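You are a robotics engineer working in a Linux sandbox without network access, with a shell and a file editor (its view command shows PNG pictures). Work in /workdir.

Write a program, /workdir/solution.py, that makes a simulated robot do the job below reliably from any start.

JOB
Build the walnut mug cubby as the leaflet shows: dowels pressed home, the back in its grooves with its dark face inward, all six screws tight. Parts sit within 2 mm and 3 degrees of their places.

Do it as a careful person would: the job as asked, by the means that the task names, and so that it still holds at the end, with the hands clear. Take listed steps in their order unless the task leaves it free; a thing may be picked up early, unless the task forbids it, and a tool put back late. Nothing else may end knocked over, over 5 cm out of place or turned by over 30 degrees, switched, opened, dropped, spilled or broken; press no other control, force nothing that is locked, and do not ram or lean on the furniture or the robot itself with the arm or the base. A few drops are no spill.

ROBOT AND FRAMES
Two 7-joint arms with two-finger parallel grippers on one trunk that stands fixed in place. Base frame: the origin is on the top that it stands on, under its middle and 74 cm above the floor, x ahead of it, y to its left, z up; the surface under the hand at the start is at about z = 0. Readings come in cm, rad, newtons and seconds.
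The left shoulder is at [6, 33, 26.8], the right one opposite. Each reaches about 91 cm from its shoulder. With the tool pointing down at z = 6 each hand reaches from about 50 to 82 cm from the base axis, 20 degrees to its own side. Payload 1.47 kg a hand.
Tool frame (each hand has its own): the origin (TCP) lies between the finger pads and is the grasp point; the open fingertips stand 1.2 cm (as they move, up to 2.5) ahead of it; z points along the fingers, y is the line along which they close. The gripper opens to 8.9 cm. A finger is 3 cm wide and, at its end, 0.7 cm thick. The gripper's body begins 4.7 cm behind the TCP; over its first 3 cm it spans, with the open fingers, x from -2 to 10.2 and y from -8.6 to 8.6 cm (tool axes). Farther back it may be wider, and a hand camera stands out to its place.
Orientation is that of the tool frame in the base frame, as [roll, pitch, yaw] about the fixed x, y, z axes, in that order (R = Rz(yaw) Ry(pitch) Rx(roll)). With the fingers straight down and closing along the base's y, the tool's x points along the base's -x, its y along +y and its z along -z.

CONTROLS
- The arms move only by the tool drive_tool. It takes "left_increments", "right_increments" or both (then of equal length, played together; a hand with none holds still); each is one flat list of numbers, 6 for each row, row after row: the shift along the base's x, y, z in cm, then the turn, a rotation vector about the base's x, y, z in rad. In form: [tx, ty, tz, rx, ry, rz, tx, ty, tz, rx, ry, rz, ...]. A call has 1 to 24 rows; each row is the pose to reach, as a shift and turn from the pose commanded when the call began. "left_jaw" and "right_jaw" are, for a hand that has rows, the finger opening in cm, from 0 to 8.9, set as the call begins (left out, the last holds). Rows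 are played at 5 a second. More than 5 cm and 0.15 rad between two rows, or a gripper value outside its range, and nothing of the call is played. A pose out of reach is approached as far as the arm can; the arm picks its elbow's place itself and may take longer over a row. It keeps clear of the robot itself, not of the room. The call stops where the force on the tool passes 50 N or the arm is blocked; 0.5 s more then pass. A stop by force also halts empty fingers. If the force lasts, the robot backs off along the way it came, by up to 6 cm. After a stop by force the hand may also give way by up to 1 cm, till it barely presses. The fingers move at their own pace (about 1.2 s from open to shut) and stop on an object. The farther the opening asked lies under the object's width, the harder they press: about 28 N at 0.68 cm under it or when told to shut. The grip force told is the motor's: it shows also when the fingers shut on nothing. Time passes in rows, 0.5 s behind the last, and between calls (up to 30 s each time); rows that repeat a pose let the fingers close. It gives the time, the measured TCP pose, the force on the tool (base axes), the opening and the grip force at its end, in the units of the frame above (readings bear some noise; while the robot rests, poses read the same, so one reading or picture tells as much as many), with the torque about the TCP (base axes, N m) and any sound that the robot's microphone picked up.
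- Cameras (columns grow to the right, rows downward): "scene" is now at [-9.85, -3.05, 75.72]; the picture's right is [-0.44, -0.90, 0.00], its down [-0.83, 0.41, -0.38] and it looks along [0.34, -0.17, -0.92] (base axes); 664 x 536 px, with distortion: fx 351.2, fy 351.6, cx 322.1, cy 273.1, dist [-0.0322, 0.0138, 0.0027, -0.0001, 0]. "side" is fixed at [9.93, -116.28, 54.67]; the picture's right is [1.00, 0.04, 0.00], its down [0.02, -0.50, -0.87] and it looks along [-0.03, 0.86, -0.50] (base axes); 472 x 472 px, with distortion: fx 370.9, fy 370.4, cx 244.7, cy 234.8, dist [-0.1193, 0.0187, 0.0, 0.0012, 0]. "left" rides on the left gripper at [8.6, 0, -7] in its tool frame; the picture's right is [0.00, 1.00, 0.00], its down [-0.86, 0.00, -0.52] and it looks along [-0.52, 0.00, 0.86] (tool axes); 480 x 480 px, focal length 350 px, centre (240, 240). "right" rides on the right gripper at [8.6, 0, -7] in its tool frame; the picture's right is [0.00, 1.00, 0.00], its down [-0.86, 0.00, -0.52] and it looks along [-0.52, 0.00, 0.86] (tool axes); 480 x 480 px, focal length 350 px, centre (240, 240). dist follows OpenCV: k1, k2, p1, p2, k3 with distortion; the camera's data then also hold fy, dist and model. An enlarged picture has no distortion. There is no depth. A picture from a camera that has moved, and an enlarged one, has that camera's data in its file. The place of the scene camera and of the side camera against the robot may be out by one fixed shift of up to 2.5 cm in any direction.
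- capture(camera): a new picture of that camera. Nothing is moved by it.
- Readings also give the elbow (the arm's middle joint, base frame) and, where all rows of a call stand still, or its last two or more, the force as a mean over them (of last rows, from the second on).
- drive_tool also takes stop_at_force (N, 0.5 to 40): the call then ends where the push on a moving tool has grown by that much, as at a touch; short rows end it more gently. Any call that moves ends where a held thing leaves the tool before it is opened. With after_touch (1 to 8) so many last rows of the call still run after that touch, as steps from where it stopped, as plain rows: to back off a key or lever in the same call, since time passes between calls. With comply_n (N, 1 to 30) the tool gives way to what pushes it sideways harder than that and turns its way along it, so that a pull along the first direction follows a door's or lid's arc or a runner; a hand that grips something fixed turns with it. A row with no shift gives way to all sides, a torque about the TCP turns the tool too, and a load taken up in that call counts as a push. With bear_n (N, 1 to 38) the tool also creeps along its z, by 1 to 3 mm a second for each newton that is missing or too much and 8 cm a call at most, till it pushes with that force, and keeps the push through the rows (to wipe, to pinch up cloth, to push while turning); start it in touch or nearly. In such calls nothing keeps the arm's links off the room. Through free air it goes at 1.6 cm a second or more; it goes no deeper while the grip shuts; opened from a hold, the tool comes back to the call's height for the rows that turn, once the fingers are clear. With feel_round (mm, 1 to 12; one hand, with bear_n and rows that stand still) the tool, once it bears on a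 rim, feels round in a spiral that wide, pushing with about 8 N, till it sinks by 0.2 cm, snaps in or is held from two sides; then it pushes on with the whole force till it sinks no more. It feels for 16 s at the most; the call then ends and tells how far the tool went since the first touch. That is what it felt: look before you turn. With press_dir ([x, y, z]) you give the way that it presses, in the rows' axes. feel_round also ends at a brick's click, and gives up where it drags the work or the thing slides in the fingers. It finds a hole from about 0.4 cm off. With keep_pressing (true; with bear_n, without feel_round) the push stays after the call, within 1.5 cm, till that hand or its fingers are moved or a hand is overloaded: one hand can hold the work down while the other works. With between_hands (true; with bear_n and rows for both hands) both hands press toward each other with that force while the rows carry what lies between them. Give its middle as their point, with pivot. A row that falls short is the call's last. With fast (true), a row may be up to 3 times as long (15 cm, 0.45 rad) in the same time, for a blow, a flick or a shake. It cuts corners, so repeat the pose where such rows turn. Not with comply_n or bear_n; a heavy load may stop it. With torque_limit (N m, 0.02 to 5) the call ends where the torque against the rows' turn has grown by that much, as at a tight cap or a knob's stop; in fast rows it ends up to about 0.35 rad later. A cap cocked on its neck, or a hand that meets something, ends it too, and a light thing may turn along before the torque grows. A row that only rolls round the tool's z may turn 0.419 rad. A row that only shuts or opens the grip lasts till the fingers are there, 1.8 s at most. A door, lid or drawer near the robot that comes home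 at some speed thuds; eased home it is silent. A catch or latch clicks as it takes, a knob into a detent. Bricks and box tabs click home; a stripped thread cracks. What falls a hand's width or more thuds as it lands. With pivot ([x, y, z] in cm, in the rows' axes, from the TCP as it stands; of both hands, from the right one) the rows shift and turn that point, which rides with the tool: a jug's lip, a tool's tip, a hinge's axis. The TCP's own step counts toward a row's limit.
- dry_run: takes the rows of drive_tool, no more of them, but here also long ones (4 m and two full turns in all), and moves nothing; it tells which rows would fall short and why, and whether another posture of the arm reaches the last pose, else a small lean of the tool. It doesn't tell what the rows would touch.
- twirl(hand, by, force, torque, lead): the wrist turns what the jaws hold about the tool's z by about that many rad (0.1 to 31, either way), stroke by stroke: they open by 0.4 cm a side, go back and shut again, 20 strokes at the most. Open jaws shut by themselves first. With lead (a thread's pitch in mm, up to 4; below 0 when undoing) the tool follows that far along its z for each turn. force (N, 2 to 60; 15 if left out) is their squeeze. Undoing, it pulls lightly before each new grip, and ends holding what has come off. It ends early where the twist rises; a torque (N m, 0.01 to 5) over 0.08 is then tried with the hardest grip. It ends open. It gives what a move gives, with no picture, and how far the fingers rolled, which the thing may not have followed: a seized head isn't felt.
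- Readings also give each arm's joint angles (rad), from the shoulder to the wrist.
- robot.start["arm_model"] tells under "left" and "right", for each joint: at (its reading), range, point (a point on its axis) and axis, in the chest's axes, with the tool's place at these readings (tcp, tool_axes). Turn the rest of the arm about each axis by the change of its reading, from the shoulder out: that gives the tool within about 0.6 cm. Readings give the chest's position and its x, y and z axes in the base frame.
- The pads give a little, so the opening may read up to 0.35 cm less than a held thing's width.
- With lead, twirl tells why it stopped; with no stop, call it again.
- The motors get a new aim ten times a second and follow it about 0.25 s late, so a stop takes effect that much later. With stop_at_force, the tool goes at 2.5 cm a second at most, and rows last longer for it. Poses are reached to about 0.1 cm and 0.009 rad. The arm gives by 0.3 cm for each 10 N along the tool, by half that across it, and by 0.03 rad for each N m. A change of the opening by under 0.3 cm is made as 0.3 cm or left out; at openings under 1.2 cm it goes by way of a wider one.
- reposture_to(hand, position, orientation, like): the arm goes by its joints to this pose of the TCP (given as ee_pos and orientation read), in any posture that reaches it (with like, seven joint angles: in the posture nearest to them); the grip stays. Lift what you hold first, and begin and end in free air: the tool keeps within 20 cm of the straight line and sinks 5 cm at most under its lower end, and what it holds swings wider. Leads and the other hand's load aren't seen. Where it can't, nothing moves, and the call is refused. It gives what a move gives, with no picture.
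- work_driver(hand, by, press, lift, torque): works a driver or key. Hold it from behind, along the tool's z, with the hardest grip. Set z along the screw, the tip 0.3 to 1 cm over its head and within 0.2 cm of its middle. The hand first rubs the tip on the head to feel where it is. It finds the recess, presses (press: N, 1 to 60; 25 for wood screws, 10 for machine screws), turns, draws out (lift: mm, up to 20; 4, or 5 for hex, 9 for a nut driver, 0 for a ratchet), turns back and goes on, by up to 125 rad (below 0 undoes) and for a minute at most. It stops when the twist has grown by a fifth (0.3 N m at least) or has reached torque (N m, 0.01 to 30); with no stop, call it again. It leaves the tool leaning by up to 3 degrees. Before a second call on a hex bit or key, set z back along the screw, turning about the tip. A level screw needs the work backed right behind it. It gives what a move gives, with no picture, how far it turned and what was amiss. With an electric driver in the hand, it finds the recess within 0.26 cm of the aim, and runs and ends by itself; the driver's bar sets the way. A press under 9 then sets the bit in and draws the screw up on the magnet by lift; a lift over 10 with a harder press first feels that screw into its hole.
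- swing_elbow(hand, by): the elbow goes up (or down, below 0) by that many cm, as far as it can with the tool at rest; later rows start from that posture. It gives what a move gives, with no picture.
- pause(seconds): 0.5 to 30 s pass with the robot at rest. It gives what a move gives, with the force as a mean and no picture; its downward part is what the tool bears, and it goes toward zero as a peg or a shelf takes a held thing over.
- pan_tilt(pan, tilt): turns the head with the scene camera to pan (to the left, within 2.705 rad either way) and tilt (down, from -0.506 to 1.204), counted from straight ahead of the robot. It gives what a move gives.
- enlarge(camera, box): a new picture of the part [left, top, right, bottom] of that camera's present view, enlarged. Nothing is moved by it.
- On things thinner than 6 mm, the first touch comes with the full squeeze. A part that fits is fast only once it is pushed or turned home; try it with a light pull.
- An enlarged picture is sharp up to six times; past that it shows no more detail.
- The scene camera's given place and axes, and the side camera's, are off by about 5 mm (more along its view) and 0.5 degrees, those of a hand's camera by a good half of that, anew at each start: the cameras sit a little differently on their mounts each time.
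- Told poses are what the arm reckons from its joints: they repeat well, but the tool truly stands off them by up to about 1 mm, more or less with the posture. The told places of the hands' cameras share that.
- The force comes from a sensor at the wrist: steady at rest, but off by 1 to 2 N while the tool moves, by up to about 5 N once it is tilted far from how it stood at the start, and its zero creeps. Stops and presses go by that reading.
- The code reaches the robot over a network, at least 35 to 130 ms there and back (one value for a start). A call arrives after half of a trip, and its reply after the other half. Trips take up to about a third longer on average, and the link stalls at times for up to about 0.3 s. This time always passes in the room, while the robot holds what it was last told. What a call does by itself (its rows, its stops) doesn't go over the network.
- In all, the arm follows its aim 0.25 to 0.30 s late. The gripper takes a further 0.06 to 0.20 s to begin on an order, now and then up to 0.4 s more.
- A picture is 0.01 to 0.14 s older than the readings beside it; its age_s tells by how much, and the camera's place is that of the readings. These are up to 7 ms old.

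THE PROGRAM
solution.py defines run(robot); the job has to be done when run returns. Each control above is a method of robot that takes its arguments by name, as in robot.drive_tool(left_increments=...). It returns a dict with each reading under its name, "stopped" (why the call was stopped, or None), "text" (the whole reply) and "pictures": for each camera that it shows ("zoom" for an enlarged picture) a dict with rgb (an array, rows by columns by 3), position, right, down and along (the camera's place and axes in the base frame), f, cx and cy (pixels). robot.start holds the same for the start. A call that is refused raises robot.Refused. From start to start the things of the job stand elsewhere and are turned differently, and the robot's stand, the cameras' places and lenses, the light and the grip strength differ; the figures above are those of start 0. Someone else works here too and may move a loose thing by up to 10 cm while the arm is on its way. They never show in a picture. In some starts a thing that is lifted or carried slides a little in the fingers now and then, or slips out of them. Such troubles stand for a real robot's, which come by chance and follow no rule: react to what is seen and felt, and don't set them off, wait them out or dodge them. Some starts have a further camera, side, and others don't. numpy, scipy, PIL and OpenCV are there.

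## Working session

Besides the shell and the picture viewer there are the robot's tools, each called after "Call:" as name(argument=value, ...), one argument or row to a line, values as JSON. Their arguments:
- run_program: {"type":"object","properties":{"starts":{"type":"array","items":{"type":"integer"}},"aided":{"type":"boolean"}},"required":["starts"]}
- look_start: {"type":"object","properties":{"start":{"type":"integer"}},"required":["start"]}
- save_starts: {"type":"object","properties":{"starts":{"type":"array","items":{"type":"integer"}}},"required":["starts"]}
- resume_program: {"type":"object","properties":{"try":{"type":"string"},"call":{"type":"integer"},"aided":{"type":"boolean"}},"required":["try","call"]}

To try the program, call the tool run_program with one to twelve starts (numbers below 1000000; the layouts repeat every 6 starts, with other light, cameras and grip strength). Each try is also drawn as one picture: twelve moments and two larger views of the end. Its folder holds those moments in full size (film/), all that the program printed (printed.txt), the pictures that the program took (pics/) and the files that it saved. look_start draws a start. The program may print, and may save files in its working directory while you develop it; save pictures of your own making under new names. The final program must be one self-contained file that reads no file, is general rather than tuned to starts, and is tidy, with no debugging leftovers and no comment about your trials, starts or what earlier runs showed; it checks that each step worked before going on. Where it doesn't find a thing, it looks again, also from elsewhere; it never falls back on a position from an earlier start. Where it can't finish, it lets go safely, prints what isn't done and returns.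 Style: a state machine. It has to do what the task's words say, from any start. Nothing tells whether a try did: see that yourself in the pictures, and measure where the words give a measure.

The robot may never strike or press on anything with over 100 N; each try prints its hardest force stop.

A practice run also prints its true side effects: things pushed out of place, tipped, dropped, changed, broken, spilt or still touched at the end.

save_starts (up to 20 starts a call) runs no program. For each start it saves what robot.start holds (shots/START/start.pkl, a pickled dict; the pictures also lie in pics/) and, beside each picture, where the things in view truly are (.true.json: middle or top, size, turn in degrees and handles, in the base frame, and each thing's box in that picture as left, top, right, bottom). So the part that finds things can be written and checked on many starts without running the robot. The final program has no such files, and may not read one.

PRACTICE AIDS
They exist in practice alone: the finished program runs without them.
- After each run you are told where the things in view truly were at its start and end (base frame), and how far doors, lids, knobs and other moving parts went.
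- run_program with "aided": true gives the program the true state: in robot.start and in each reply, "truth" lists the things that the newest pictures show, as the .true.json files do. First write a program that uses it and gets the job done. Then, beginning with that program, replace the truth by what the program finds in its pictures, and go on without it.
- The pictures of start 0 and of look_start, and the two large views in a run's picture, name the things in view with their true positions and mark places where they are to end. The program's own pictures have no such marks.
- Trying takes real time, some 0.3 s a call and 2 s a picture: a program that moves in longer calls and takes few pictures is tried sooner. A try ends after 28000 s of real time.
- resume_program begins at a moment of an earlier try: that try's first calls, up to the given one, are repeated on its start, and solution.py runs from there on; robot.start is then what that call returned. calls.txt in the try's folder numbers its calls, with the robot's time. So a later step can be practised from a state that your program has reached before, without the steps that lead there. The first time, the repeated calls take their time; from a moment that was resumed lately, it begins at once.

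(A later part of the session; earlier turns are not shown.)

```bash
cd /workdir/dev; cat c_table.py kit.py; cat off.py
```

```text
# ---------------------------------------------------------------- the things on the table

class Table:
    """What is known of the things on the table, and the ways to look for them.

    The main hand is the one before which the kit lies; the other one is the far hand."""

    def __init__(self, robot):
        self.cell = Cell(robot)
        self.main, self.far = self.cell.hands
        self.place = {}
        self.racked, self.built, self.filled = list(SLOT), ["bottom"], []

    def shapes(self, thing):
        """The boxes that a thing consists of, in its own frame."""
        if thing == "rack":
            return RACK_BASE + [(in_rack(part), HALF[part]) for part in self.racked]
        if thing == "cubby":
            return [(pose(PLACE[part]), HALF[part]) for part in self.built]
        return {"stand": [STAND], "block": [BLOCK], "driver": [DRIVER], "leaflet": LEAFLET_STEPS}[thing]

    def boxes(self, *things):
        return [(self.place[thing] @ T, half) for thing in things if thing in self.place
                for T, half in self.shapes(thing)]

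    def loads(self):
        return [(hand.T @ hand.held[0], hand.held[1]) for hand in self.cell.hands if hand.held]

    def hiders(self, *but):
        return self.boxes(*(thing for thing in self.place if thing not in ("leaflet", *but)))

    def note(self, thing, T=None):
        """Keeps where a thing stands, for the arms to stay clear of it."""
        self.place[thing] = T = self.place[thing] if T is None else T
        extra = {"stand": [STAND_PINS], "block": [BLOCK_TOOLS]}.get(thing, [])
        self.cell.boxes[thing] = self.boxes(thing) + [(T @ B, half) for B, half in extra]

    def add_part(self, part):
        self.built.append(part)
        self.note("cubby")

    def search(self, thing, views, near=None, within=13.0):
        """Looks for a thing's shape in the views, all over the table or near a point; tells whether it is there."""
        colour, low, high, yaws, spacing, least = SEARCH[thing]
        if near is not None:
            low, high = near[:2] - within, near[:2] + within
        solids = [LEAFLET] if thing == "leaflet" else [corners(*box) for box in self.shapes(thing)]
        hiders = self.boxes(*(other for other in ("rack", "driver") if other != thing)) + self.loads()
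        hiders += self.boxes("block") if thing == "stand" else []
        T, score = Silhouettes(views, colour, solids, hiders).find(low, high, rad(yaws), spacing)
        log("search", thing, T, score)
        if score > least:
            self.note(thing, T)
        return score > least

    def sightings(self, thing, view, camera=None):
        """A thing's outline, and the cubby's free holes; the numbers are its shift and turn on the table."""
        T, hiders, shapes = self.place[thing], self.hiders(thing) + self.loads(), self.shapes(thing)
        if thing == "rack" and "back" in self.racked:  # the thin back may lean in its slot
            B, half = shapes.pop(len(RACK_BASE) + self.racked.index("back"))
            hiders.append((T @ B, np.add(half, (0.8, 0, 0))))
        holes = SCREW_HOLES if "top" in self.built else [hole for part in HOLES for hole in HOLES[part]]
        holes = [hole for hole in holes if hole not in self.filled and thing == "cubby"]
        return [Sighting(view, lambda n: T @ flat(*n[:3]), shapes, hiders, rings, camera=camera)
                for rings in [None] + [ring_outline(holes, HOLE_RADIUS)] * bool(holes)]

    def track(self, thing, view, least=0.5, doubt=0.15):
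        """Makes a thing's place exact; tells whether it stands about where it stood."""
        fit = Fit(self.sightings(thing, view), (0.5, 0.5, 0.03), 1.0)
        share = fit.share(0.25 if thing == "rack" else 0.1)
        log("track", thing, fit.numbers * (1, 1, 57.3), "share", share, fit.supports, "doubt", fit.doubt)
        if share < least or fit.doubt[:2].max() > doubt:
            return False
        self.note(thing, self.place[thing] @ flat(*fit.numbers))
        return True

    def find(self, thing):
        """Looks for a thing from high above, from several places if need be."""
        hand, middle = self.main, self.place[thing][:3, 3]
        for offset in ((0, 0), (8, 8), (8, -8)):
            eye = np.r_[np.array([max(middle[0], 26), middle[1]]) + offset, 52 + 6 * ("top" in self.built)]
            options = [viewpoint(eye, middle, X)]
            if hand.held:  # the load hides the middle of the picture
                sides = [(self.place[thing] @ flat(0, 0, heading))[:3, 0] for heading in self.outward(thing, (0, 0), 6)]
                options = [aimed(np.r_[middle[:2] + np.divide(offset, 2), 48], -Z, side) for side in sides]
            hand.travel(options[hand.choose([[option] for option in options])])
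            view = hand.look()
            if self.track(thing, view) or (self.search(thing, [view], middle) and self.track(thing, view)):
                return view
        raise Trouble(f"the {thing} is not to be seen")

    def find_driver(self):
        """Finds the middle and the turn of the driver's square upper end, from straight above."""
        hand = self.main
        for _ in range(4):
            T = self.place["driver"]
            hand.travel(viewpoint(T[:3, 3] + 50 * Z, T[:3, 3], X))
            view = hand.look(apply(T, (0, 0, DRIVER_TOP)), 6)
            patches = cv2.findContours(is_yellow(view).astype(np.uint8), cv2.RETR_EXTERNAL, cv2.CHAIN_APPROX_NONE)[0]
            outline = max(patches, key=cv2.contourArea, default=np.zeros((1, 1, 2)))[:, 0] + 0.5
            middle, size, angle = cv2.minAreaRect(view.at_height(outline, DRIVER_TOP - 0.5)[:, :2].astype(np.float32))
            log("driver", middle, size, angle)
            if np.abs(np.subtract(size, 4.2)).max() < 0.35:
                self.note("driver", flat(*middle, yaw_of(T) + wrap(4 * (rad(angle) - yaw_of(T))) / 4))
                return
            if not self.search("driver", [hand.look()], T[:3, 3]):
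                break
        raise Trouble("the driver is not to be seen")

    def approach(self, thing, options, above, roll=0.0):
        """Takes the main hand over the best of some poses in a thing's frame and looks; gives that pose and the view.

        At that pose the hand will have room to roll by this angle."""
        hand = self.main
        for least, doubt in ((0.5, 0.15), (0.4, 1), (0.3, 1), (0.3, 1)):
            targets = [self.place[thing] @ option for option in options]
            ways = [[drawn_back(T, above), T] + [T @ flat(0, 0, roll, z) for z in (0, -7) if roll] for T in targets]
            best = hand.choose(ways)
            hand.travel(*ways[best])
            view = hand.look()
            if not self.track(thing, view, least, doubt):
                self.find(thing)
                if thing == "cubby" and len(self.built) == 1 and self.off_site()[1].max() > 2:
                    raise Astray("the bottom has been moved")
            elif np.linalg.norm((self.place[thing] @ options[best] - targets[best])[:3, 3]) < 1.2:
                return self.place[thing] @ options[best], view
        raise Trouble(f"the {thing} doesn't keep its place")

    def outward(self, thing, point, count):
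        """Headings in a thing's frame, those first that point away from the main arm's base."""
        away = np.array(point[:2]) - apply(inverse(self.place[thing]), self.main.base)[:2]
        return sorted(np.arange(count) * 2 * np.pi / count, key=lambda h: -away @ (np.cos(h), np.sin(h)))

    def watch(self, hand, target, eyes):
        """Takes a hand's camera to one of some eyes, with their upward sides; y counts toward the main arm's side."""
        T = self.place["cubby"] @ np.diag((1, self.main.side, 1, 1))
        options = [viewpoint(apply(T, eye), apply(T, target), T[:3, :3] @ up) for eye, up in eyes]
        hand.travel(options[hand.choose([[option] for option in options])])

    def park(self, hand):
        """Takes a hand up and away, with its arm's broad shoulder turned from where the other one works."""
        away = np.array((24, 8 * hand.side, 47) if hand is self.main else (-14, 52 * hand.side, 40))
        posture = hand.travel(aimed(hand.base + away, -Z, away))
        if abs(hand.q[0] - posture[0]) > 0.2:
            hand.reposture(posture)

    def building_site(self):
        """Where both arms can work on the cubby and nothing stands in its way."""
        side, others = self.main.side, self.boxes("rack", "block", "stand", "leaflet")
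        rim = np.array([(x, y, 1) for x in np.linspace(-7.5, 7.5, 5) for y in np.linspace(-17, 17, 9)])

        def cost(T):
            gap = min(box_distance(apply(T, rim), B, half).min() for B, half in others)
            reach = np.linalg.norm(apply(T, (-4.8, 16.2 * side, 0)) - self.main.base)
            off_best = np.hypot(T[0, 3] - 28.5, (T[1, 3] - 24 * side) / 1.5)
            return off_best + 2 * max(3.5 - gap, 0) + 2 * max(16.5 - reach, 0)

        sites = [flat(x, y * side, rad(32.5 - x) * side)
                 for x in np.arange(26.5, 30, 0.5) for y in np.arange(20, 28, 0.5)]
        return min(sites, key=cost)

    def off_site(self):
        """The middle and the ends of the bottom's face, and how far each lies from its place on the building site."""
        spots = np.array([(0, 0, THICK), (0, 11, THICK), (0, -11, THICK)])
        return spots, np.linalg.norm(apply(self.building_site(), spots) - apply(self.place["cubby"], spots), axis=1)

    def locate_in_rack(self, part, view):
        """The pose of one board in the rack, where it has some play."""
        rack, slot = self.place["rack"], pose((0, SLOT[part], 2))
        in_slot = inverse(slot) @ in_rack(part)
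        others = [(rack @ B, half) for B, half in RACK_BASE + [(in_rack(p), HALF[p]) for p in self.racked if p != part]]
        for slide in (0, 1.5, -1.5, 3, -3):
            board = Sighting(view, lambda n: rack @ slot @ moved(pose(slide * X), n[:6]) @ in_slot,
                             [(np.eye(4), HALF[part])], others + self.boxes("cubby"))
            fit = Fit([board], (0.5, 0.15, 0.05, 0.03, 0.002, 0.015), 1.3)
            log("in rack", part, slide, fit.numbers, fit.support, fit.doubt)
            if fit.share(0.2) > max(0.48, 0.33 + fit.doubt[0]):
                return board.place(fit.numbers)
        raise Trouble(f"the {part} isn't seen in the rack")

    def measure_held(self, holder, views):
        """Finds how a board lies in a hand, which these views show."""
        (T, half), tool = holder.held, holder.tool_in(views[0])
        best, found = 0.6, None
        wide_searches = [(3.5, 1.5, twist) for twist in (0, 0.2, -0.2, 0.4, -0.4, 0.6, -0.6)]
        for reach, slide, twist in [(2.0, 0.4, 0), *wide_searches]:
            B = pose(R=turn(twist * Y)) @ T
            sightings = [Sighting(view, lambda n: tool @ moved(np.eye(4), n[:6]) @ B, [(np.eye(4), half)],
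                                  self.hiders(), image=view.unwooden + 0.12 * view.grey) for view in views]
            fit = Fit(sightings, (slide, 0.15, slide, 0.015, 0.08, 0.008), reach)
            share = fit.share(0.08)
            log("held", holder.name, twist, fit.numbers, "share", share, fit.support, "doubt", fit.doubt)
            if share > best + 0.1 * (found is not None):
                best, found = share, moved(np.eye(4), fit.numbers) @ B
            if best > 0.75:
                break
        if found is None:
            raise Trouble(f"the board isn't seen in the {holder.name} hand")
        holder.carry(found, half)
        if np.linalg.norm((found - T)[:3, 3]) > 3:
            raise Trouble(f"the board has shifted in the {holder.name} hand")

    def measure_over(self, holder, spread, reach, cubby_spread=(0.2, 0.2, 0.006)):
        """The other hand's camera sees how a board lies in the holder's fingers; gives its pose in the cubby."""
        T, tool, (B, half), view = self.place["cubby"], holder.T, holder.held, holder.other.look()
        gripper = [(tool @ pose((0, 0, -3)), (1.7, 2.3, 5.7)), (tool @ pose((0, 0, -12)), (6, 6, 8))]
        mount = np.repeat((0.3, 0.006), 3) * (1 if holder is self.main else 0.1)

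        def camera(n):
            return view.T @ moved(np.eye(4), n[9:15])

        board = Sighting(view, lambda n: tool @ moved(np.eye(4), n[:6]) @ B, [(np.eye(4), half)],
                         self.hiders("driver") + gripper, camera=camera)
        cubby = Sighting(view, lambda n: T @ flat(*n[6:9]), self.shapes("cubby"),
                         self.hiders("cubby", "driver") + self.loads() + gripper, camera=camera)
        fit = Fit([board, cubby], (*spread, *cubby_spread, *mount), reach)
        relative = inverse(cubby.place(fit.numbers)) @ board.place(fit.numbers)
        log("over", fit.numbers[:9], fit.supports, cubby.expected, relative, fit.doubt[:9])
        if fit.supports[0] < 0.5 or (fit.supports[1] < 0.5 and cubby.expected > 20 and cubby_spread[0] > 0.01):
            raise Trouble("the board isn't seen over the cubby")
        holder.carry(moved(np.eye(4), fit.numbers[:6]) @ B, half)
        self.note("cubby", cubby.place(fit.numbers))
        return relative

    def measure_laid_top(self):
        """The shift and turn by which the loose top lies off the uprights, as seen from behind and from one end."""
        T, views = self.place["cubby"], []
        for eyes in ([((22, 10, 45), X)], [((0, 25, 48), Y), ((4, 25, 48), X)]):
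            self.watch(self.main, (0, 0, 15), eyes)
            views.append(self.main.look())
        *frame, top = self.shapes("cubby")
        groups = ((lambda n: T @ flat(*n[:3]), frame, [top]),
                  (lambda n: T @ flat(*n[:3]) @ flat(*n[3:6]), [top], frame))
        sightings = [Sighting(view, place, boxes, self.hiders("cubby") + [(T @ B, half) for B, half in rest])
                     for view in views for place, boxes, rest in groups]
        fit = Fit(sightings, (0.3, 0.3, 0.01, 0.5, 0.5, 0.02), 1.5)
        log("laid top", fit.numbers, fit.supports, fit.doubt)
        if fit.share(0.15) < 0.6:
            raise Trouble("the top isn't seen on the cubby")
        self.note("cubby", T @ flat(*fit.numbers[:3]))
        return fit.numbers[3:]

# ---------------------------------------------------------------- the kit
# The cubby's frame lies under the middle of its bottom: x toward its back, y to the left, z up.
# A part's frame lies in its middle, with the axes that it has in the finished cubby.

THICK, HEIGHT = 1.6, 18.3
UPPER = THICK + HEIGHT
BOARD_ROUNDING, DRIVER_ROUNDING = 0.12, 0.7
HALF = {"bottom": (7.5, 17, 0.8), "left side": (7.5, 0.8, 9.15), "right side": (7.5, 0.8, 9.15),
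        "divider": (6.85, 0.8, 9.15), "back": (0.15, 15.9, 9.65), "top": (7.5, 17, 0.8)}
PLACE = {"bottom": (0, 0, 0.8), "left side": (0, 16.2, 10.75), "right side": (0, -16.2, 10.75),
         "divider": (-0.65, 0, 10.75), "back": (6.57, 0, 10.75), "top": (0, 0, 20.7)}
HOLES = {part: [(x, PLACE[part][1], THICK) for x in (-4.8, 3.5)] for part in ("left side", "right side", "divider")}

# The rack's frame: x along its boards, y across them, z up from the table.
SLOT = {"back": -11.15, "right side": -6.0, "divider": -0.5, "left side": 5.0, "top": 11.0}
RACK_FLOOR = 0.8


def in_rack(part, slot=None):
    """The pose of a part in the rack's frame."""
    axes = {"back": np.c_[Y, -X, Z], "top": np.c_[Z, -X, -Y]}.get(part, np.c_[Z, -Y, X])
    return pose((0, SLOT[slot or part], RACK_FLOOR + (np.abs(axes) @ HALF[part])[2]), axes)


RACK_BASE = [(pose((0, 0, 0.4)), (7, 14.5, 0.4))] + [(pose((x, 0, 2)), (1.5, 14.5, 2)) for x in (-5.5, 5.5)]
STAND = (pose((0, 0, 1.55)), (3, 9, 1.55))
BLOCK = (pose((0, 0, 3.5)), (3.5, 9.5, 3.5))
DRIVER = (pose((0, 0, 15.9)), (2.1, 2.1, 6.7))
LEAFLET = [(x, y, z) for x, z in ((-9.65, 0), (9.65, 0), (6.5, 26.5)) for y in (-21, 21)]
LEAFLET_STEPS = [(pose((0.3 * z, 0, z + 2.2)), (9.65 - 0.3 * z, 21, 2.2)) for z in np.arange(6) * 4.4]
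STAND_PINS = (pose((0, 0, 3.8)), (1.9, 7.9, 0.7))
BLOCK_TOOLS = (pose((0, 0, 13.3)), (2, 6.5, 6.5))
HOLE_RADIUS = 0.39
PINS = [(x, y) for x in (-1.5, 1.5) for y in (-7.5, -4.5, -1.5, 1.5, 4.5, 7.5)]
SCREW_HEAD, DOWEL_TOP = 3.95, 4.5
DOWEL, DOWEL_HOME, DOWEL_HALF = 3.0, 3.5, (0.4, 0.4, 1.5)

# The places round a hole's middle at which a dowel feels for it.
SPIRAL = [(0.08 * k ** 0.5 * np.cos(2.4 * k), 0.08 * k ** 0.5 * np.sin(2.4 * k)) for k in range(25)]

# The tool's pose from a dowel's middle: it leans, so that the arm also reaches the holes near its own base.
DOWEL_GRIP = aimed((0, 0, 0.5), turn(rad(15) * Y) @ -Z, X) @ pose((-0.6, 0, -TIP))

# The tool's poses from a board's frame: in the rack, at the dowel end, and at the upper end.
# The grips are deep, but for that of the right side, where the taller back next to it is in the gripper's way.
RACK_GRIP = {"left side": aimed((5.0, 0, 1.5), -X, Z), "right side": aimed((8.1, 0, 1.5), -X, Z),
             "divider": aimed((4.4, 0, 1.5), -X, Z), "back": aimed((0, 0, 6.5), -Z, -Y),
             "top": aimed((5.0, 0, 0), -X, -Y)}
FOOT_GRIP = aimed((-1, 0, -7.65), Z, -X)
HEAD_GRIP = aimed((0.3, 0, 6.7), -Z, X)
TOP_SPREAD = (0.5, 0.1, 0.5, 0.03, 0.05, 0.02)

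# Postures, high over the table, by which the wrist that holds the top turns round without its weight twisting it.
WRIST_TURN = [(0.9, -0.5, 0, 1.3, 0.2, 2.2, 2.4), (1.5, -0.4, 0, 1.5, -0.5, 1.8, -0.4),
              (1.4, -0.3, 0, 1.6, -1.8, 1.0, -0.1), (0.9, -0.4, 0, 1.9, -2.5, 1.1, 0.4)]

DRIVER_LENGTH, DRIVER_TIP, DRIVER_HOLD = 22.0, 0.6, 2.5
DRIVER_TOP = DRIVER_TIP + DRIVER_LENGTH
SCREW, RECESS, HEAD_RADIUS, SHANK_RADIUS, TOP = 3.5, 0.25, 0.4, 0.2, UPPER + THICK
SCREW_HOLES = [(x, y, TOP) for y in (16.2, -16.2, 0) for x in (-4.8, 3.5)]

BLOCK_TOP, BLOCK_HOLE = 7.0, 0.55

# The driver's yellow body in its bit's frame, and the point of the tool about which it tilts in the fingers.
DRIVER_BODY, TILT_POINT = (pose((0, 0, -16.585)), (2.1, 2.1, 5.415)), np.array((0, 0, 1.2))

# How far the wrist turns by itself when the bit seeks a screw's recess.
SEEKING_TURN = 1.3

import glob, sys
class Fake:
    class Refused(Exception): pass
    def __init__(s, n=1): s.start = pickle.load(open(f'/workdir/shots/{n}/start.pkl', 'rb'))
def log(*a): print(' '.join(fmt(v) for v in a))
def lv(run, call):
    run = glob.glob(f'/workdir/runs/{run}*')[0]
    a, blob = pickle.load(open(f'{run}/v/{call:04d}.pkl', 'rb')); j = JOB[0] = Job(Fake()); j.cell.reply = thaw(j, blob)['reply']
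    return View(*a), j
def ls(run): return [int(f[-8:-4]) for f in sorted(glob.glob(glob.glob(f'/workdir/runs/{run}*')[0] + '/v/*.pkl'))]
def big(v, S=2): return cv2.resize(np.asarray(v.picture['rgb']), None, fx=S, fy=S, interpolation=cv2.INTER_CUBIC)
def draw(sightings, numbers, S=2):
    ims = {}
    for s in sightings:
        im = ims.setdefault(id(s.view), big(s.view, S))
        ok = np.abs(s.misfit(numbers)) < np.maximum(.05, .8 * s.scale)
        for p, o in zip(s.view.pixels(s.in_camera(numbers, s.points)), ok):
            cv2.circle(im, tuple(int(v) for v in p * S), 1, (0, 255, 0) if o else (255, 0, 0), -1)
    return list(ims.values())
def wire(im, v, boxes, S=2, col=(0, 255, 255)):
    for T, half in boxes:
        P = v.project(corners(T, half)) * S
        for i in range(8):
            for b in (1, 2, 4):
                if not i & b: cv2.line(im, tuple(int(x * 8 - 4) for x in P[i]), tuple(int(x * 8 - 4) for x in P[i | b]), col, 1, cv2.LINE_AA, 3)
    return im
def show(ims, cols=2, scale=1.0):
    H = max(i.shape[0] for i in ims); W = max(i.shape[1] for i in ims)
    m = np.zeros((H * ((len(ims) + cols - 1) // cols), W * cols, 3), 'u1')
    for k, i in enumerate(ims):
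        if i.ndim == 2: i = np.dstack([np.clip(i * 255., 0, 255).astype('u1')] * 3)
        m[k // cols * H:k // cols * H + i.shape[0], k % cols * W:k % cols * W + i.shape[1]] = i
    Image.fromarray(cv2.resize(m, None, fx=scale, fy=scale, interpolation=cv2.INTER_AREA)).save('/workdir/pics/m.png')
LAY = {0: dict(rack=(27,12.8,8.4), block=(31,-70,0), stand=(5.6,-68.9,-29), leaflet=(50.6,-36.3,7)),
 1: dict(rack=(27.3,68.3,5), block=(31,-10,0), stand=(9.95,-5.6,-5), leaflet=(58.1,22.5,-9)),
 2: dict(rack=(20,67,10), block=(31,-15,0), stand=(10.4,-15.2,37), leaflet=(51.7,23.5,9)),
 3: dict(rack=(28.4,66.5,9), block=(31,-10,0), stand=(12.1,.2,23), leaflet=(48.5,24.2,9)),
 4: dict(rack=(22.5,65.6,8), block=(31,-10,0), stand=(11.2,-6,-14), leaflet=(57.5,38.6,-3)),
 5: dict(rack=(25.6,68.7,17), block=(31,-10,0), stand=(14.2,-10.1,8), leaflet=(54.7,22.4,-16))}
def put(h, T=None, q=None):
    if q is None: q = h.rate([T])[0]
    T = h.arm.forward(q); r = h.cell.reply; n = h.name
    r[n + '_ee_pos'] = list(T[:3, 3]); r[n + '_orientation'] = to_angles(T); r[n + '_joint angles'] = list(q); h.aim = T
def layout(k, built=('bottom', 'left side', 'right side', 'divider', 'back')):
    j = JOB[0] = Job(Fake(k)); j.cell.reply = dict(j.cell.reply); L = LAY[k]
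    j.main, j.far = j.cell.hands[::-1] if k == 0 else j.cell.hands
    j.built = list(built); j.racked = [p for p in SLOT if p not in built]
    for t, (x, y, a) in L.items(): j.note(t, flat(x, y, rad(a)))
    j.note('driver', j.place['block'] @ pose((0, -4.2, 0)))
    j.note('cubby', j.building_site())
    for h in j.cell.hands:
        j.cell.reply[h.name + '_opening'] = 3.0
        q = h.arm.postures(aimed(h.base + (-12, 41 * h.side, 47), -Z, (-12, 41 * h.side, 0))); put(h, q=q[np.argmin(np.abs(q[:, 2]) + .1 * np.abs(q[:, 6]))])
    return j
def lst(run, name, k=0):
    f = sorted(glob.glob(glob.glob(f'/workdir/runs/{run}*')[0] + f'/s/*{name}*.pkl'))[k]
    j = JOB[0] = Job(Fake()); j.cell.reply = thaw(j, open(f, 'rb').read())['reply']; return j
```

```bash
cd /workdir/dev; cat a_core.py
```

```text
"""Builds the walnut mug cubby: dowels, sides, divider, back, top and six screws, in the leaflet's order.

Lengths are in cm, angles in rad, forces in N. A pose is a 4 x 4 matrix in the base frame.
"""
from collections import Counter

import cv2
import numpy as np
from scipy import ndimage

X, Y, Z = np.eye(3)
rad = np.radians


class Trouble(Exception):
    """A step did not work out."""


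class Lost(Trouble):
    """A thing has left the fingers."""

    def __init__(self, hand):
        super().__init__(f"what the {hand.name} hand held has slipped out")
        self.hand, self.spot = hand, (hand.T @ hand.held[0])[:3, 3]


class Astray(Trouble):
    """The bottom doesn't lie where it can be worked on."""


# ---------------------------------------------------------------- poses

def unit(v):
    v = np.asarray(v, float)
    return v / np.linalg.norm(v)


def turn(vector):
    return cv2.Rodrigues(np.array(vector, float))[0]


def turn_vector(R):
    skew = np.array([R[2, 1] - R[1, 2], R[0, 2] - R[2, 0], R[1, 0] - R[0, 1]]) / 2
    sine, cosine = np.linalg.norm(skew), (np.trace(R) - 1) / 2
    if sine < 1e-4:
        return skew if cosine > 0 else cv2.Rodrigues(np.array(R, float))[0].ravel()
    return skew / sine * np.arctan2(sine, cosine)


def nearest_rotation(M):
    U, _, V = np.linalg.svd(M)
    return U @ V


def pose(point=(0, 0, 0), R=np.eye(3)):
    T = np.eye(4)
    T[:3, :3], T[:3, 3] = R, point
    return T


def flat(x, y, yaw, z=0.0):
    return pose((x, y, z), turn(yaw * Z))


def yaw_of(T):
    return np.arctan2(T[1, 0], T[0, 0])


def wrap(angle):
    return (angle + np.pi) % (2 * np.pi) - np.pi


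def inverse(T):
    return pose(-T[:3, :3].T @ T[:3, 3], T[:3, :3].T)


def apply(T, points):
    return np.asarray(points, float) @ T[:3, :3].T + T[:3, 3]


def shifted(T, by):
    return pose(T[:3, 3] + by, T[:3, :3])


def drawn_back(T, by):
    """A tool pose moved back along its fingers."""
    return T @ pose((0, 0, -by))


def turned(T, vector, about):
    R = turn(vector)
    return pose(about + R @ (T[:3, 3] - about), R @ T[:3, :3])


def aimed(point, along, camera_side):
    """The tool pose at a point, with the fingers along one direction and the camera toward another."""
    z = unit(along)
    x = unit(np.asarray(camera_side, float) - z * (z @ camera_side))
    return pose(point, np.c_[x, np.cross(z, x), z])


def viewpoint(eye, target, up):
    """The tool pose that has its camera at the eye, looking at the target, with `up` at the top of the picture."""
    along = unit(np.asarray(target, float) - eye)
    down = -unit(np.asarray(up, float) - along * (along @ up))
    return pose(eye, np.c_[np.cross(down, along), down, along]) @ inverse(MOUNT)


def difference(A, B):
    """The shift and the turn, in base axes, that take pose A to pose B."""
    return np.r_[B[:3, 3] - A[:3, 3], turn_vector(B[:3, :3] @ A[:3, :3].T)]


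def moved(T, step):
    return pose(T[:3, 3] + step[:3], turn(step[3:]) @ T[:3, :3])


def between(A, B, shift, angle):
    """Evenly spaced poses after A up to B, at most this far apart."""
    step = difference(A, B)
    count = int(max(1, np.ceil(np.linalg.norm(step[:3]) / shift), np.ceil(np.linalg.norm(step[3:]) / angle)))
    return [moved(A, step * (i + 1) / count) for i in range(count)]


def from_angles(point, angles):
    return pose(point, turn(angles[2] * Z) @ turn(angles[1] * Y) @ turn(angles[0] * X))


def to_angles(T):
    yaw = yaw_of(T)
    R = turn(-yaw * Z) @ T[:3, :3]
    return [float(np.arctan2(-R[1, 2], R[1, 1])), float(np.arctan2(-R[2, 0], R[0, 0])), float(yaw)]


def floats(values):
    return [float(v) for v in np.ravel(values)]


# ---------------------------------------------------------------- the robot's shape

MOUNT = pose((8.6, 0.0, -6.95), nearest_rotation(np.array([[0, 1, 0], [-.856, 0, -.517], [-.517, 0, .856]]).T))
FRAME, FOCAL = 480, 350
TIP = 2.55
WIDE_OPEN = 8.9
MAST = [(pose((0, 0, 3.5)), (5, 5, 3.5)), (pose((0, 0, 8.5)), (4, 2.8, 1.5)), (pose((-1, 0, 10.4)), (8.4, 2.7, 0.8)),
        (pose((-4.5, 0, 43), turn(-0.185 * Y)), (2.2, 2.2, 34))]
WALL = [(pose((79, 0, 50)), (10, 200, 100))]


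def hand_balls(opening):
    """Balls (x, y, z, radius in the tool frame) that cover the gripper and its camera."""
    balls = [(0, 0, -15, 4.2), (-4, 0, -10.3, 2.6), (9.6, 0, -8.5, 2.1), (6.3, 0, -11, 1.5)]
    for s in (-1, 1):
        finger = s * (opening / 2 + 0.6)
        balls += [(0.4, 2.2 * s, -7.6, 3.3), (0.2, 1.2 * s, -11.5, 3.9), (0, s * (4.2 + 0.4 * opening), -5.3, 1.5),
                  (0, finger, -1.8, 1.6), (0, finger, 1.0, 1.6)]
    return np.array(balls, float)


def box_balls(T, half, spacing=2.5):
    """Balls that fill a board or a bar."""
    radius = min(half)
    axes = [np.linspace(radius - h, h - radius, int(np.ceil(2 * (h - radius) / spacing)) + 1) for h in half]
    points = np.stack(np.meshgrid(*axes), -1).reshape(-1, 3)
    return np.c_[apply(T, points), np.full(len(points), radius + 0.2)]


def box_distance(points, T, half):
    outside = np.abs((points - T[:3, 3]) @ T[:3, :3]) - half
    return np.linalg.norm(np.maximum(outside, 0), axis=-1) + np.minimum(outside.max(-1), 0)


def ball_gap(points, radii, other_points, other_radii):
    apart = np.linalg.norm(points[..., :, None, :] - other_points[..., None, :, :], axis=-1)
    return (apart - radii[:, None] - other_radii).min((-1, -2))


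class Arm:
    """Kinematics of one arm, for many postures at once."""

    def __init__(self, model, chest):
        self.zero = np.array(model["at"])
        self.low, self.high = np.array(model["range"]).T
        self.points = apply(chest, model["point"])
        self.axes = np.array([unit(a) for a in model["axis"]]) @ chest[:3, :3].T
        self.tool = chest @ pose(model["tcp"], nearest_rotation(np.array(model["tool_axes"]).T))
        self.skew = np.array([np.cross(np.eye(3), a) for a in self.axes])
        self.shoulder = self.points[0]
        shoulder, _, upper, elbow, wrist, _, flange = self.points
        fore = wrist + self.axes[4] * ((elbow - wrist) @ self.axes[4])
        along, up = self.tool[:3, 2], unit(upper - shoulder)
        inward, outward = np.sign(shoulder[1]) * self.axes[[1, 3]] * [[-1], [1]]
        balls = [(0, shoulder * (1, 1, f), 5.3) for f in (0.1, 0.35, 0.6, 0.8, 1.0)]
        balls += [(0, shoulder + 4.5 * inward, 5.3)]
        self.column = len(balls)
        balls += [(1, shoulder + a * inward + b * up, 5.3)
                  for a, b in ((8.8, 0), (8.8, 6), (7.5, 11), (0, 12), (0, 18), (0, 24))]
        self.root = len(balls)
        balls += [(2, elbow + a * outward, 5.5) for a in (-1.5, 3.5, 8.5)]
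        balls += [(3, fore + 8 * outward + f * (wrist - fore), 4.8) for f in (0.05, 0.25)]
        balls += [(4, fore + f * (wrist - fore), 5.3) for f in (0.25, 0.43, 0.62, 0.8)]
        self.outer = len(balls)
        balls += [(4, wrist + s * self.axes[5], 5.0) for s in (-3, 3)]
        balls += [(5, flange - d * along, 4.3) for d in (12, 8, 4)]
        self.ball_links, self.ball_points, self.ball_radii = (np.array(v) for v in zip(*balls))

    def links(self, Q):
        R, t = np.tile(np.eye(3), (len(Q), 1, 1)), np.zeros((len(Q), 3))
        turns, shifts = [], []
        for point, K, change in zip(self.points, self.skew, (Q - self.zero).T):
            pivot = R @ point + t
            R = R @ (np.eye(3) + np.sin(change)[:, None, None] * K + (1 - np.cos(change))[:, None, None] * (K @ K))
            t = pivot - R @ point
            turns.append(R)
            shifts.append(t)
        return np.stack(turns, 1), np.stack(shifts, 1)

    def forward(self, q):
        R, t = self.links(np.array([q]))
        return pose(t[0, -1], R[0, -1]) @ self.tool

    def balls(self, Q, on_tool):
        R, t = self.links(np.atleast_2d(Q))
        arm = np.einsum("nbij,bj->nbi", R[:, self.ball_links], self.ball_points) + t[:, self.ball_links]
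        hand = np.einsum("nij,bj->nbi", R[:, -1], apply(self.tool, on_tool[:, :3])) + t[:, -1, None]
        return np.concatenate([arm, hand], 1), np.r_[self.ball_radii, on_tool[:, 3]]

    def room(self, Q):
        """How far each posture stays from the joints' limits; the elbow may come closer to its own."""
        return (np.minimum(Q - self.low, self.high - Q) + (0, 0, 0, 0.17, 0, 0, 0)).min(1)

    def solve(self, T, Q, steps, free=np.ones(7)):
        """Moves the postures Q toward the pose T; also tells which of them get there."""
        Q = np.array(Q, float)
        for _ in range(steps):
            R, t = self.links(Q)
            tcp, axes = R[:, -1] @ self.tool[:3, 3] + t[:, -1], R[:, -1] @ self.tool[:3, :3]
            twist = np.cross(axes.transpose(0, 2, 1), T[:3, :3].T).sum(1) / 2
            error = np.c_[(T[:3, 3] - tcp) / 30, twist]
            A = np.einsum("nkij,kj->nki", R, self.axes)
            P = np.einsum("nkij,kj->nki", R, self.points) + t
            J = np.concatenate([np.cross(A, tcp[:, None] - P) / 30, A], 2) * free[:, None]
            move = (J @ np.linalg.solve(J.transpose(0, 2, 1) @ J + 1e-3 * np.eye(6), error[..., None]))[..., 0]
            move *= np.minimum(1, 0.5 / (np.abs(move).max(1) + 1e-9))[:, None]
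            Q = np.clip(Q + move, self.low + 0.03, self.high - 0.03)
        upright = np.einsum("nij,ij->n", axes, T[:3, :3]) > 2
        return Q, upright & (np.linalg.norm(error, axis=1) < 2e-3)

    def postures(self, T):
        """Distinct postures that reach the pose T with the elbow up and the wrist bent the usual way."""
        rng = np.random.default_rng(0)
        seeds = rng.uniform([-1.8, -0.9, 0, 1.2, -2.6, 0.5, -2.8], [1.8, 0.8, 0, 2.8, 2.6, 2.4, 2.8], (70, 7))
        seeds[:, 2] = np.resize([0, 0, 0, 0.4, -0.4], len(seeds))
        Q, good = self.solve(T, seeds, 30, np.array([1, 1, 0, 1, 1, 1, 1.0]))
        found = []
        for q in Q[good & (Q[:, 5] > 0.2) & (Q[:, 3] > 0.6) & (np.abs(Q[:, 0]) < 2.3)]:
            if all(np.abs(q - other).max() > 0.1 for other in found):
                found.append(q)
        return np.array(found).reshape(-1, 7)


class Hand:
    """One arm with its gripper and camera: it plans its ways and makes the robot's calls."""

    def __init__(self, cell, name):
        start = cell.robot.start
        chest = pose(start["chest position"], nearest_rotation(np.array(start["chest axes"]).T))
        self.cell, self.name = cell, name
        self.arm = Arm(cell.arm_model[name], chest)
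        self.base = self.arm.shoulder * (1, 1, 0)
        self.side = np.sign(self.base[1])
        self.held, self.load = None, np.zeros((0, 4))
        self.camera_error, self.table_colour = np.eye(4), np.ones(3)
        self.rng = np.random.default_rng(1)
        self.aim = self.T

    def reading(self, key):
        return np.array(self.cell.reply[f"{self.name}_{key}"], float)

    @property
    def T(self):
        return from_angles(self.reading("ee_pos"), self.reading("orientation"))

    @property
    def q(self):
        return self.reading("joint angles")

    @property
    def opening(self):
        return float(self.reading("opening"))

    @property
    def force(self):
        return self.reading("wrist_force")

    @property
    def other(self):
        return next(hand for hand in self.cell.hands if hand is not self)

    def carry(self, T=None, half=None):
        """Notes the box, in the tool frame, that the hand holds; without one, that it holds nothing."""
        self.held, self.load = (None, np.zeros((0, 4))) if T is None else ((T, half), box_balls(T, half))

    def outline(self, Q):
        return self.arm.balls(Q, np.r_[hand_balls(self.opening), self.load])

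    # planning

    def clearance(self, Q, touching=False, alone=False):
        """The least gap to anything for each posture.

        With touching, the fingers and the load don't count; with alone, the other arm doesn't."""
        arm = self.arm
        points, radii = self.outline(Q)
        body = len(arm.ball_radii) + len(hand_balls(0))
        if touching:
            keep = np.r_[np.ones(len(arm.ball_radii), bool), hand_balls(0)[:, 2] < -7]
            points, radii = points[:, :body][:, keep], radii[:body][keep]
        moving, moving_radii = points[:, arm.column:], radii[arm.column:]
        slack = 2.7 * (np.arange(arm.column, len(radii)) < arm.root)  # the shoulder keeps to its way exactly
        gap = (moving[..., 2] - moving_radii).min(1)
        for T, half in self.cell.obstacles():
            gap = np.minimum(gap, (box_distance(moving, T, half) - moving_radii + slack).min(1))
        other, other_radii = self.other.outline(self.other.q)
        count = arm.column if alone else body if touching else len(other_radii)
        gap = np.minimum(gap, ball_gap(moving, moving_radii, other[:, :count], other_radii[:count]))
        root = slice(0, arm.root)
        gap = np.minimum(gap, ball_gap(points[:, arm.outer:], radii[arm.outer:], points[:, root], radii[root]) + 1)
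        if len(radii) > body:
            fore = slice(arm.root, arm.outer + 2)
            gap = np.minimum(gap, ball_gap(points[:, body:], radii[body:], points[:, fore], radii[fore]))
        return gap

    def strain(self, Q):
        """For each posture, how hard the load's weight turns it between the pads, against what they hold safely."""
        if not self.held:
            return np.zeros(len(Q))
        (T, half), down = self.held, -(self.arm.links(Q)[0][:, -1] @ self.arm.tool[:3, :3])[:, 2]
        return np.abs(np.cross(T[:3, 3], down)[:, 1]) * np.prod(half) / min(half) / 400

    def rate(self, poses, alone=False):
        """The best posture for the first pose from which straight moves reach the others, and its cost."""
        arm = self.arm
        Q = arm.postures(poses[0])
        if not len(Q):
            return None, np.inf
        cost = 2.5 * np.abs(Q[:, 2]) + 0.1 * np.abs(Q - self.q).sum(1) + 2 * np.maximum(np.abs(Q[:, 1]) - 1.2, 0)
        gap, room, now = self.clearance(Q, alone=alone), arm.room(Q), Q
        cost[gap < 0.2] = np.inf
        for A, B in zip(poses, poses[1:]):
            for T in between(A, B, 4.0, 0.2):
                now, good = arm.solve(T, now, 6)
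                near = self.clearance(now, True, alone)
                cost[~good | (near < -0.3)] = np.inf
                gap, room = np.minimum(gap, near + 1), np.minimum(room, arm.room(now))
        cost += 0.5 * np.maximum(2.5 - gap, 0) + 8 * np.maximum(0.25 - room, 0)
        best = int(np.argmin(cost))
        return Q[best], cost[best]

    def choose(self, options, good_enough=0.9, alone=False):
        """The index of the best of some pose sequences; earlier ones are preferred."""
        costs = []
        for poses in options:
            costs.append(self.rate(poses, alone)[1] + 0.1 * len(costs))
            if costs[-1] < good_enough:
                break
        if not np.isfinite(min(costs)):
            raise Trouble(f"the {self.name} hand can't reach its place")
        return int(np.argmin(costs))

    def path(self, goal, margins):
        """Postures from the present one to the goal with free straight ways between them."""
        start, arm = self.q, self.arm
        ends = np.array([start, goal])
        end_gaps, most_strain = self.clearance(ends), max(1, *self.strain(ends) + 0.15)

        def free(a, b, margin):
            Q = np.linspace(a, b, int(np.abs(b - a).max() / 0.04) + 2)
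            if self.strain(Q).max() > most_strain:
                return False
            from_ends = np.abs(Q[:, None] - ends).max(2)
            need = np.minimum(margin, (end_gaps - 0.15 + 6 * np.maximum(from_ends - 0.05, 0)).min(1))
            return all((self.clearance(Q[k::3]) >= need[k::3]).all() for k in range(min(3, len(Q))))

        def raised(q, height):
            T = arm.forward(q)
            if T[2, 3] > height - 2:
                return []
            Q, good = arm.solve(shifted(T, (height - T[2, 3]) * Z), [q], 25)
            return [Q[0]] if good[0] and Q[0, 5] > 0.2 else []

        for margin in margins:
            for height in (0, 16, 28, 38, 50):
                way = [start, *raised(start, height), *raised(goal, height), goal]
                if all(free(a, b, margin) for a, b in zip(way, way[1:])):
                    if len(way) > 2 and free(way[0], way[2], margin):
                        del way[1]
                    return way
        return self.wander(start, goal, lambda a, b: free(a, b, 2.5))

    def wander(self, start, goal, free):
        """Grows a tree of postures from either end until they meet, and shortens the way through them."""
        trees = [[(start, None)], [(goal, None)]]
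        for k in range(700):
            spread = (0.3 + k / 400) * np.array([1, .7, .1, 1, .6, .6, .8])
            sample = start + self.rng.random() * (goal - start) + self.rng.normal(size=7) * spread
            sample, tips = np.clip(sample, self.arm.low + 0.1, self.arm.high - 0.1), []
            sample[5] = max(sample[5], 0.4)
            for tree in trees:
                node = min(tree, key=lambda n: np.linalg.norm(n[0] - sample))
                reach = np.linalg.norm(sample - node[0])
                if free(node[0], sample):
                    tree.append((sample, node))
                    tips.append(tree[-1])
                elif reach > 0.35 and free(node[0], part := node[0] + (sample - node[0]) * 0.35 / reach):
                    tree.append((part, node))
            if len(tips) == 2:
                break
        else:
            raise Trouble(f"the {self.name} hand finds no free way")
        halves = [[], []]
        for half, node in zip(halves, tips):
            while node is not None:
                half.append(node[0])
                node = node[1]
        way = halves[0][::-1] + halves[1][1:]
        for _ in range(40):
            i = self.rng.integers(1, len(way) - 1)
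            middle = way[i] + self.rng.uniform(0.2, 0.6) * ((way[i - 1] + way[i + 1]) / 2 - way[i])
            if len(way) > 3 and free(way[i - 1], way[i + 1]):
                del way[i]
            elif free(way[i - 1], middle) and free(middle, way[i + 1]):
                way[i] = middle
        return way

    # moving

    def travel(self, T, *then):
        """Goes through free air to T, in a posture from which straight moves reach the further poses."""
        goal, cost = self.rate([T, *then])
        if not np.isfinite(cost):
            raise Trouble(f"the {self.name} hand can't reach its place")
        self.take_posture(goal)
        return goal

    def take_posture(self, goal):
        for margins in ((4.0, 2.5), (4.0, 2.5), (7.0, 5.0, 2.5), (9.0, 6.0, 2.5)):
            way = self.path(np.array(goal), margins)
            if all(self.sweep(q) for q in way[1:]):
                return
        raise Trouble(f"the {self.name} hand doesn't get to its place")

    def sweep(self, goal):
        """Leads the tool along the way on which all joints turn evenly to this posture.

        The arm lets its elbow drift as it goes, so the elbow is set right wherever that comes to much."""
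        pace, swing = (3.0, 0.11) if len(self.load) else (4.5, 0.14)
        poses = [self.arm.forward(q) for q in np.linspace(self.q, goal, 31)]
        steps = np.array([difference(A, B) for A, B in zip(poses, poses[1:])])
        effort = np.maximum(np.linalg.norm(steps[:, :3], axis=1) / pace, np.linalg.norm(steps[:, 3:], axis=1) / swing)
        effort = np.r_[0, np.cumsum(effort + 1e-6)]
        marks = np.interp(np.linspace(0, effort[-1], int(1.05 * effort[-1]) + 2)[1:], effort, np.linspace(0, 1, 31))
        rows, drifted = [], self.q
        for k, q in enumerate(self.q + np.outer(marks, goal - self.q), 1):
            rows.append(self.arm.forward(q))
            drifted = self.arm.solve(rows[-1], [drifted], 3)[0][0]
            if k == len(marks) or self.stray(drifted, q) > 1:
                stopped = self.follow(rows, 4.9, 0.149)
                if stopped and "force" in stopped:
                    raise Trouble(f"the {self.name} hand met something on its way")
                if not stopped and self.stray(self.q, q) > (1 if k == len(marks) else 0.7):
                    self.reposture(q)
                if stopped or self.stray(self.q, q) > 1.3:
                    return False
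                rows, drifted = [], self.q
        return True

    def stray(self, q, planned):
        """How far a posture is from the planned one with the same pose of the tool, against what does no harm."""
        (here, there), (gap, planned_gap) = self.outline([q, planned])[0], self.clearance([q, planned])
        return max(np.linalg.norm(here - there, axis=1).max() / 8, np.abs(q - planned)[3:].max() / 0.6,
                   (planned_gap - gap) / max(planned_gap - 1.5, 1.5))

    def reposture(self, q):
        T = self.arm.forward(q)
        try:
            self.cell.call("reposture_to", hand=self.name, position=floats(T[:3, 3]), orientation=to_angles(T),
                           like=floats(q))
            self.aim = self.T
        except self.cell.robot.Refused:
            pass

    def drive(self, poses, **options):
        """One call of drive_tool through these poses; gives the reason why it fell short, or None."""
        options[f"{self.name}_increments"] = floats([difference(self.aim, T) for T in poses])
        stopped = self.cell.call("drive_tool", **options)["stopped"]
        off, free = difference(self.T, poses[-1]), "bear_n" not in options and np.linalg.norm(self.force) < 15
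        if not stopped and free and (np.linalg.norm(off[:3]) > 1.5 or np.linalg.norm(off[3:]) > 0.1):
            stopped = "out of reach"
        self.aim = self.T if stopped or "bear_n" in options else poses[-1]
        return stopped

    def follow(self, poses, pace=3.0, swing=0.1, **options):
        """Goes straight from pose to pose, at most `pace` cm and `swing` rad a row."""
        rows = [T for A, B in zip([self.aim, *poses], poses) for T in between(A, B, pace, swing)]
        for batch in np.array_split(rows, (len(rows) + 23) // 24):
            stopped = self.drive(batch, **options)
            if stopped:
                return stopped
        return None

    def line(self, T, pace=3.0, swing=0.1):
        """Goes straight to T through free air and makes up for what it falls short."""
        stopped = self.follow([T], pace, swing)
        for _ in range(2):
            off = difference(self.T, T)
            if stopped or (np.linalg.norm(off[:3]) < 0.13 and np.linalg.norm(off[3:]) < 0.012):
                break
            self.aim = self.T
            stopped = self.follow([T], pace, swing)
        if stopped:
            raise Trouble(f"the {self.name} hand was stopped: {stopped}")

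    def poise(self, T, tip):
        """Goes straight to T, and makes up for what a point that rides with the tool misses its place by sideways."""
        self.line(T)
        for _ in range(2):
            miss = (apply(T, tip) - apply(self.look().tool, tip)) * (1, 1, 0)
            log("   miss", miss)
            if np.linalg.norm(miss) < 0.07:
                break
            self.drive([shifted(self.aim, miss)])

    def touch(self, T, force, pace=0.5):
        """Goes straight toward T; tells whether something stopped it before."""
        return bool(self.follow([T], pace, 0.03, stop_at_force=force))

    def wiggle(self, T, sway):
        """Goes slowly to T while swaying to and fro."""
        step = difference(self.aim, T)
        self.drive([shifted(moved(self.aim, step * k / 24), np.sin(k * np.pi / 3) * sway) for k in range(1, 25)])

    def weigh(self):
        """The upward force on the tool at rest."""
        self.cell.call("pause", seconds=1.0)
        return self.force[2]

    def jaw(self, opening):
        self.drive([self.aim], **{f"{self.name}_jaw": float(opening)})

    def grasp(self, width):
        """Shuts the fingers; tells whether they hold something of this width."""
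        self.jaw(0)
        return max(width - 0.36, 0.4 * width) < self.opening < width + 0.2

    def release(self, opening):
        self.carry()
        self.jaw(opening)

    def rise(self, by, pace=3.0):
        self.line(shifted(self.aim, by * Z), pace)

    def look(self, points=None, border=1.5):
        """A picture of this hand's camera; with points, of the part that holds them, enlarged."""
        self.cell.call("pause", seconds=0.5)
        if points is not None:
            in_camera = apply(inverse(self.T @ MOUNT), np.reshape(points, (-1, 3)))
            depth = np.maximum(in_camera[:, 2:], 1)
            pixels, reach = FRAME / 2 + FOCAL * in_camera[:, :2] / depth, FOCAL * border / depth
            low, high = np.clip([(pixels - reach).min(0), (pixels + reach).max(0)], 0, FRAME)
            size = max((high - low).max(), FRAME / 6)
            if size < 0.8 * FRAME:
                corner = np.clip((low + high - size) / 2, 0, FRAME - size)
                box = [int(v) for v in (*corner, *(corner + size))]
                return self.view(self.cell.call("enlarge", camera=self.name, box=box)["pictures"]["zoom"])
        return self.view(self.cell.call("capture", camera=self.name)["pictures"][self.name])

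    def view(self, picture):
        return View(picture, self.camera_error, self.table_colour, self.opening)

    def tool_in(self, view):
        """This hand's pose when a picture was just taken; its own camera tells that most exactly."""
        return view.tool if np.linalg.norm((view.tool - self.T)[:3, 3]) < 1 else self.T


class Cell:
    """The robot with both hands, and the boxes that they must keep clear of."""

    def __init__(self, robot):
        self.robot, self.reply = robot, robot.start
        self.arm_model = robot.start["arm_model"]
        self.boxes = {"mast": MAST, "wall": WALL}
        self.hands = [Hand(self, "left"), Hand(self, "right")]

    def call(self, name, **arguments):
        reply = getattr(self.robot, name)(**arguments)
        if "left_ee_pos" in reply:
            self.reply = reply
        for hand in self.hands:
            if hand.held and hand.opening < 0.8 * min(hand.held[1]):
                lost, hand.aim = Lost(hand), hand.T
                hand.carry()
                raise lost
        return reply

    def obstacles(self):
        return [(T, np.array(half)) for boxes in self.boxes.values() for T, half in boxes]
```

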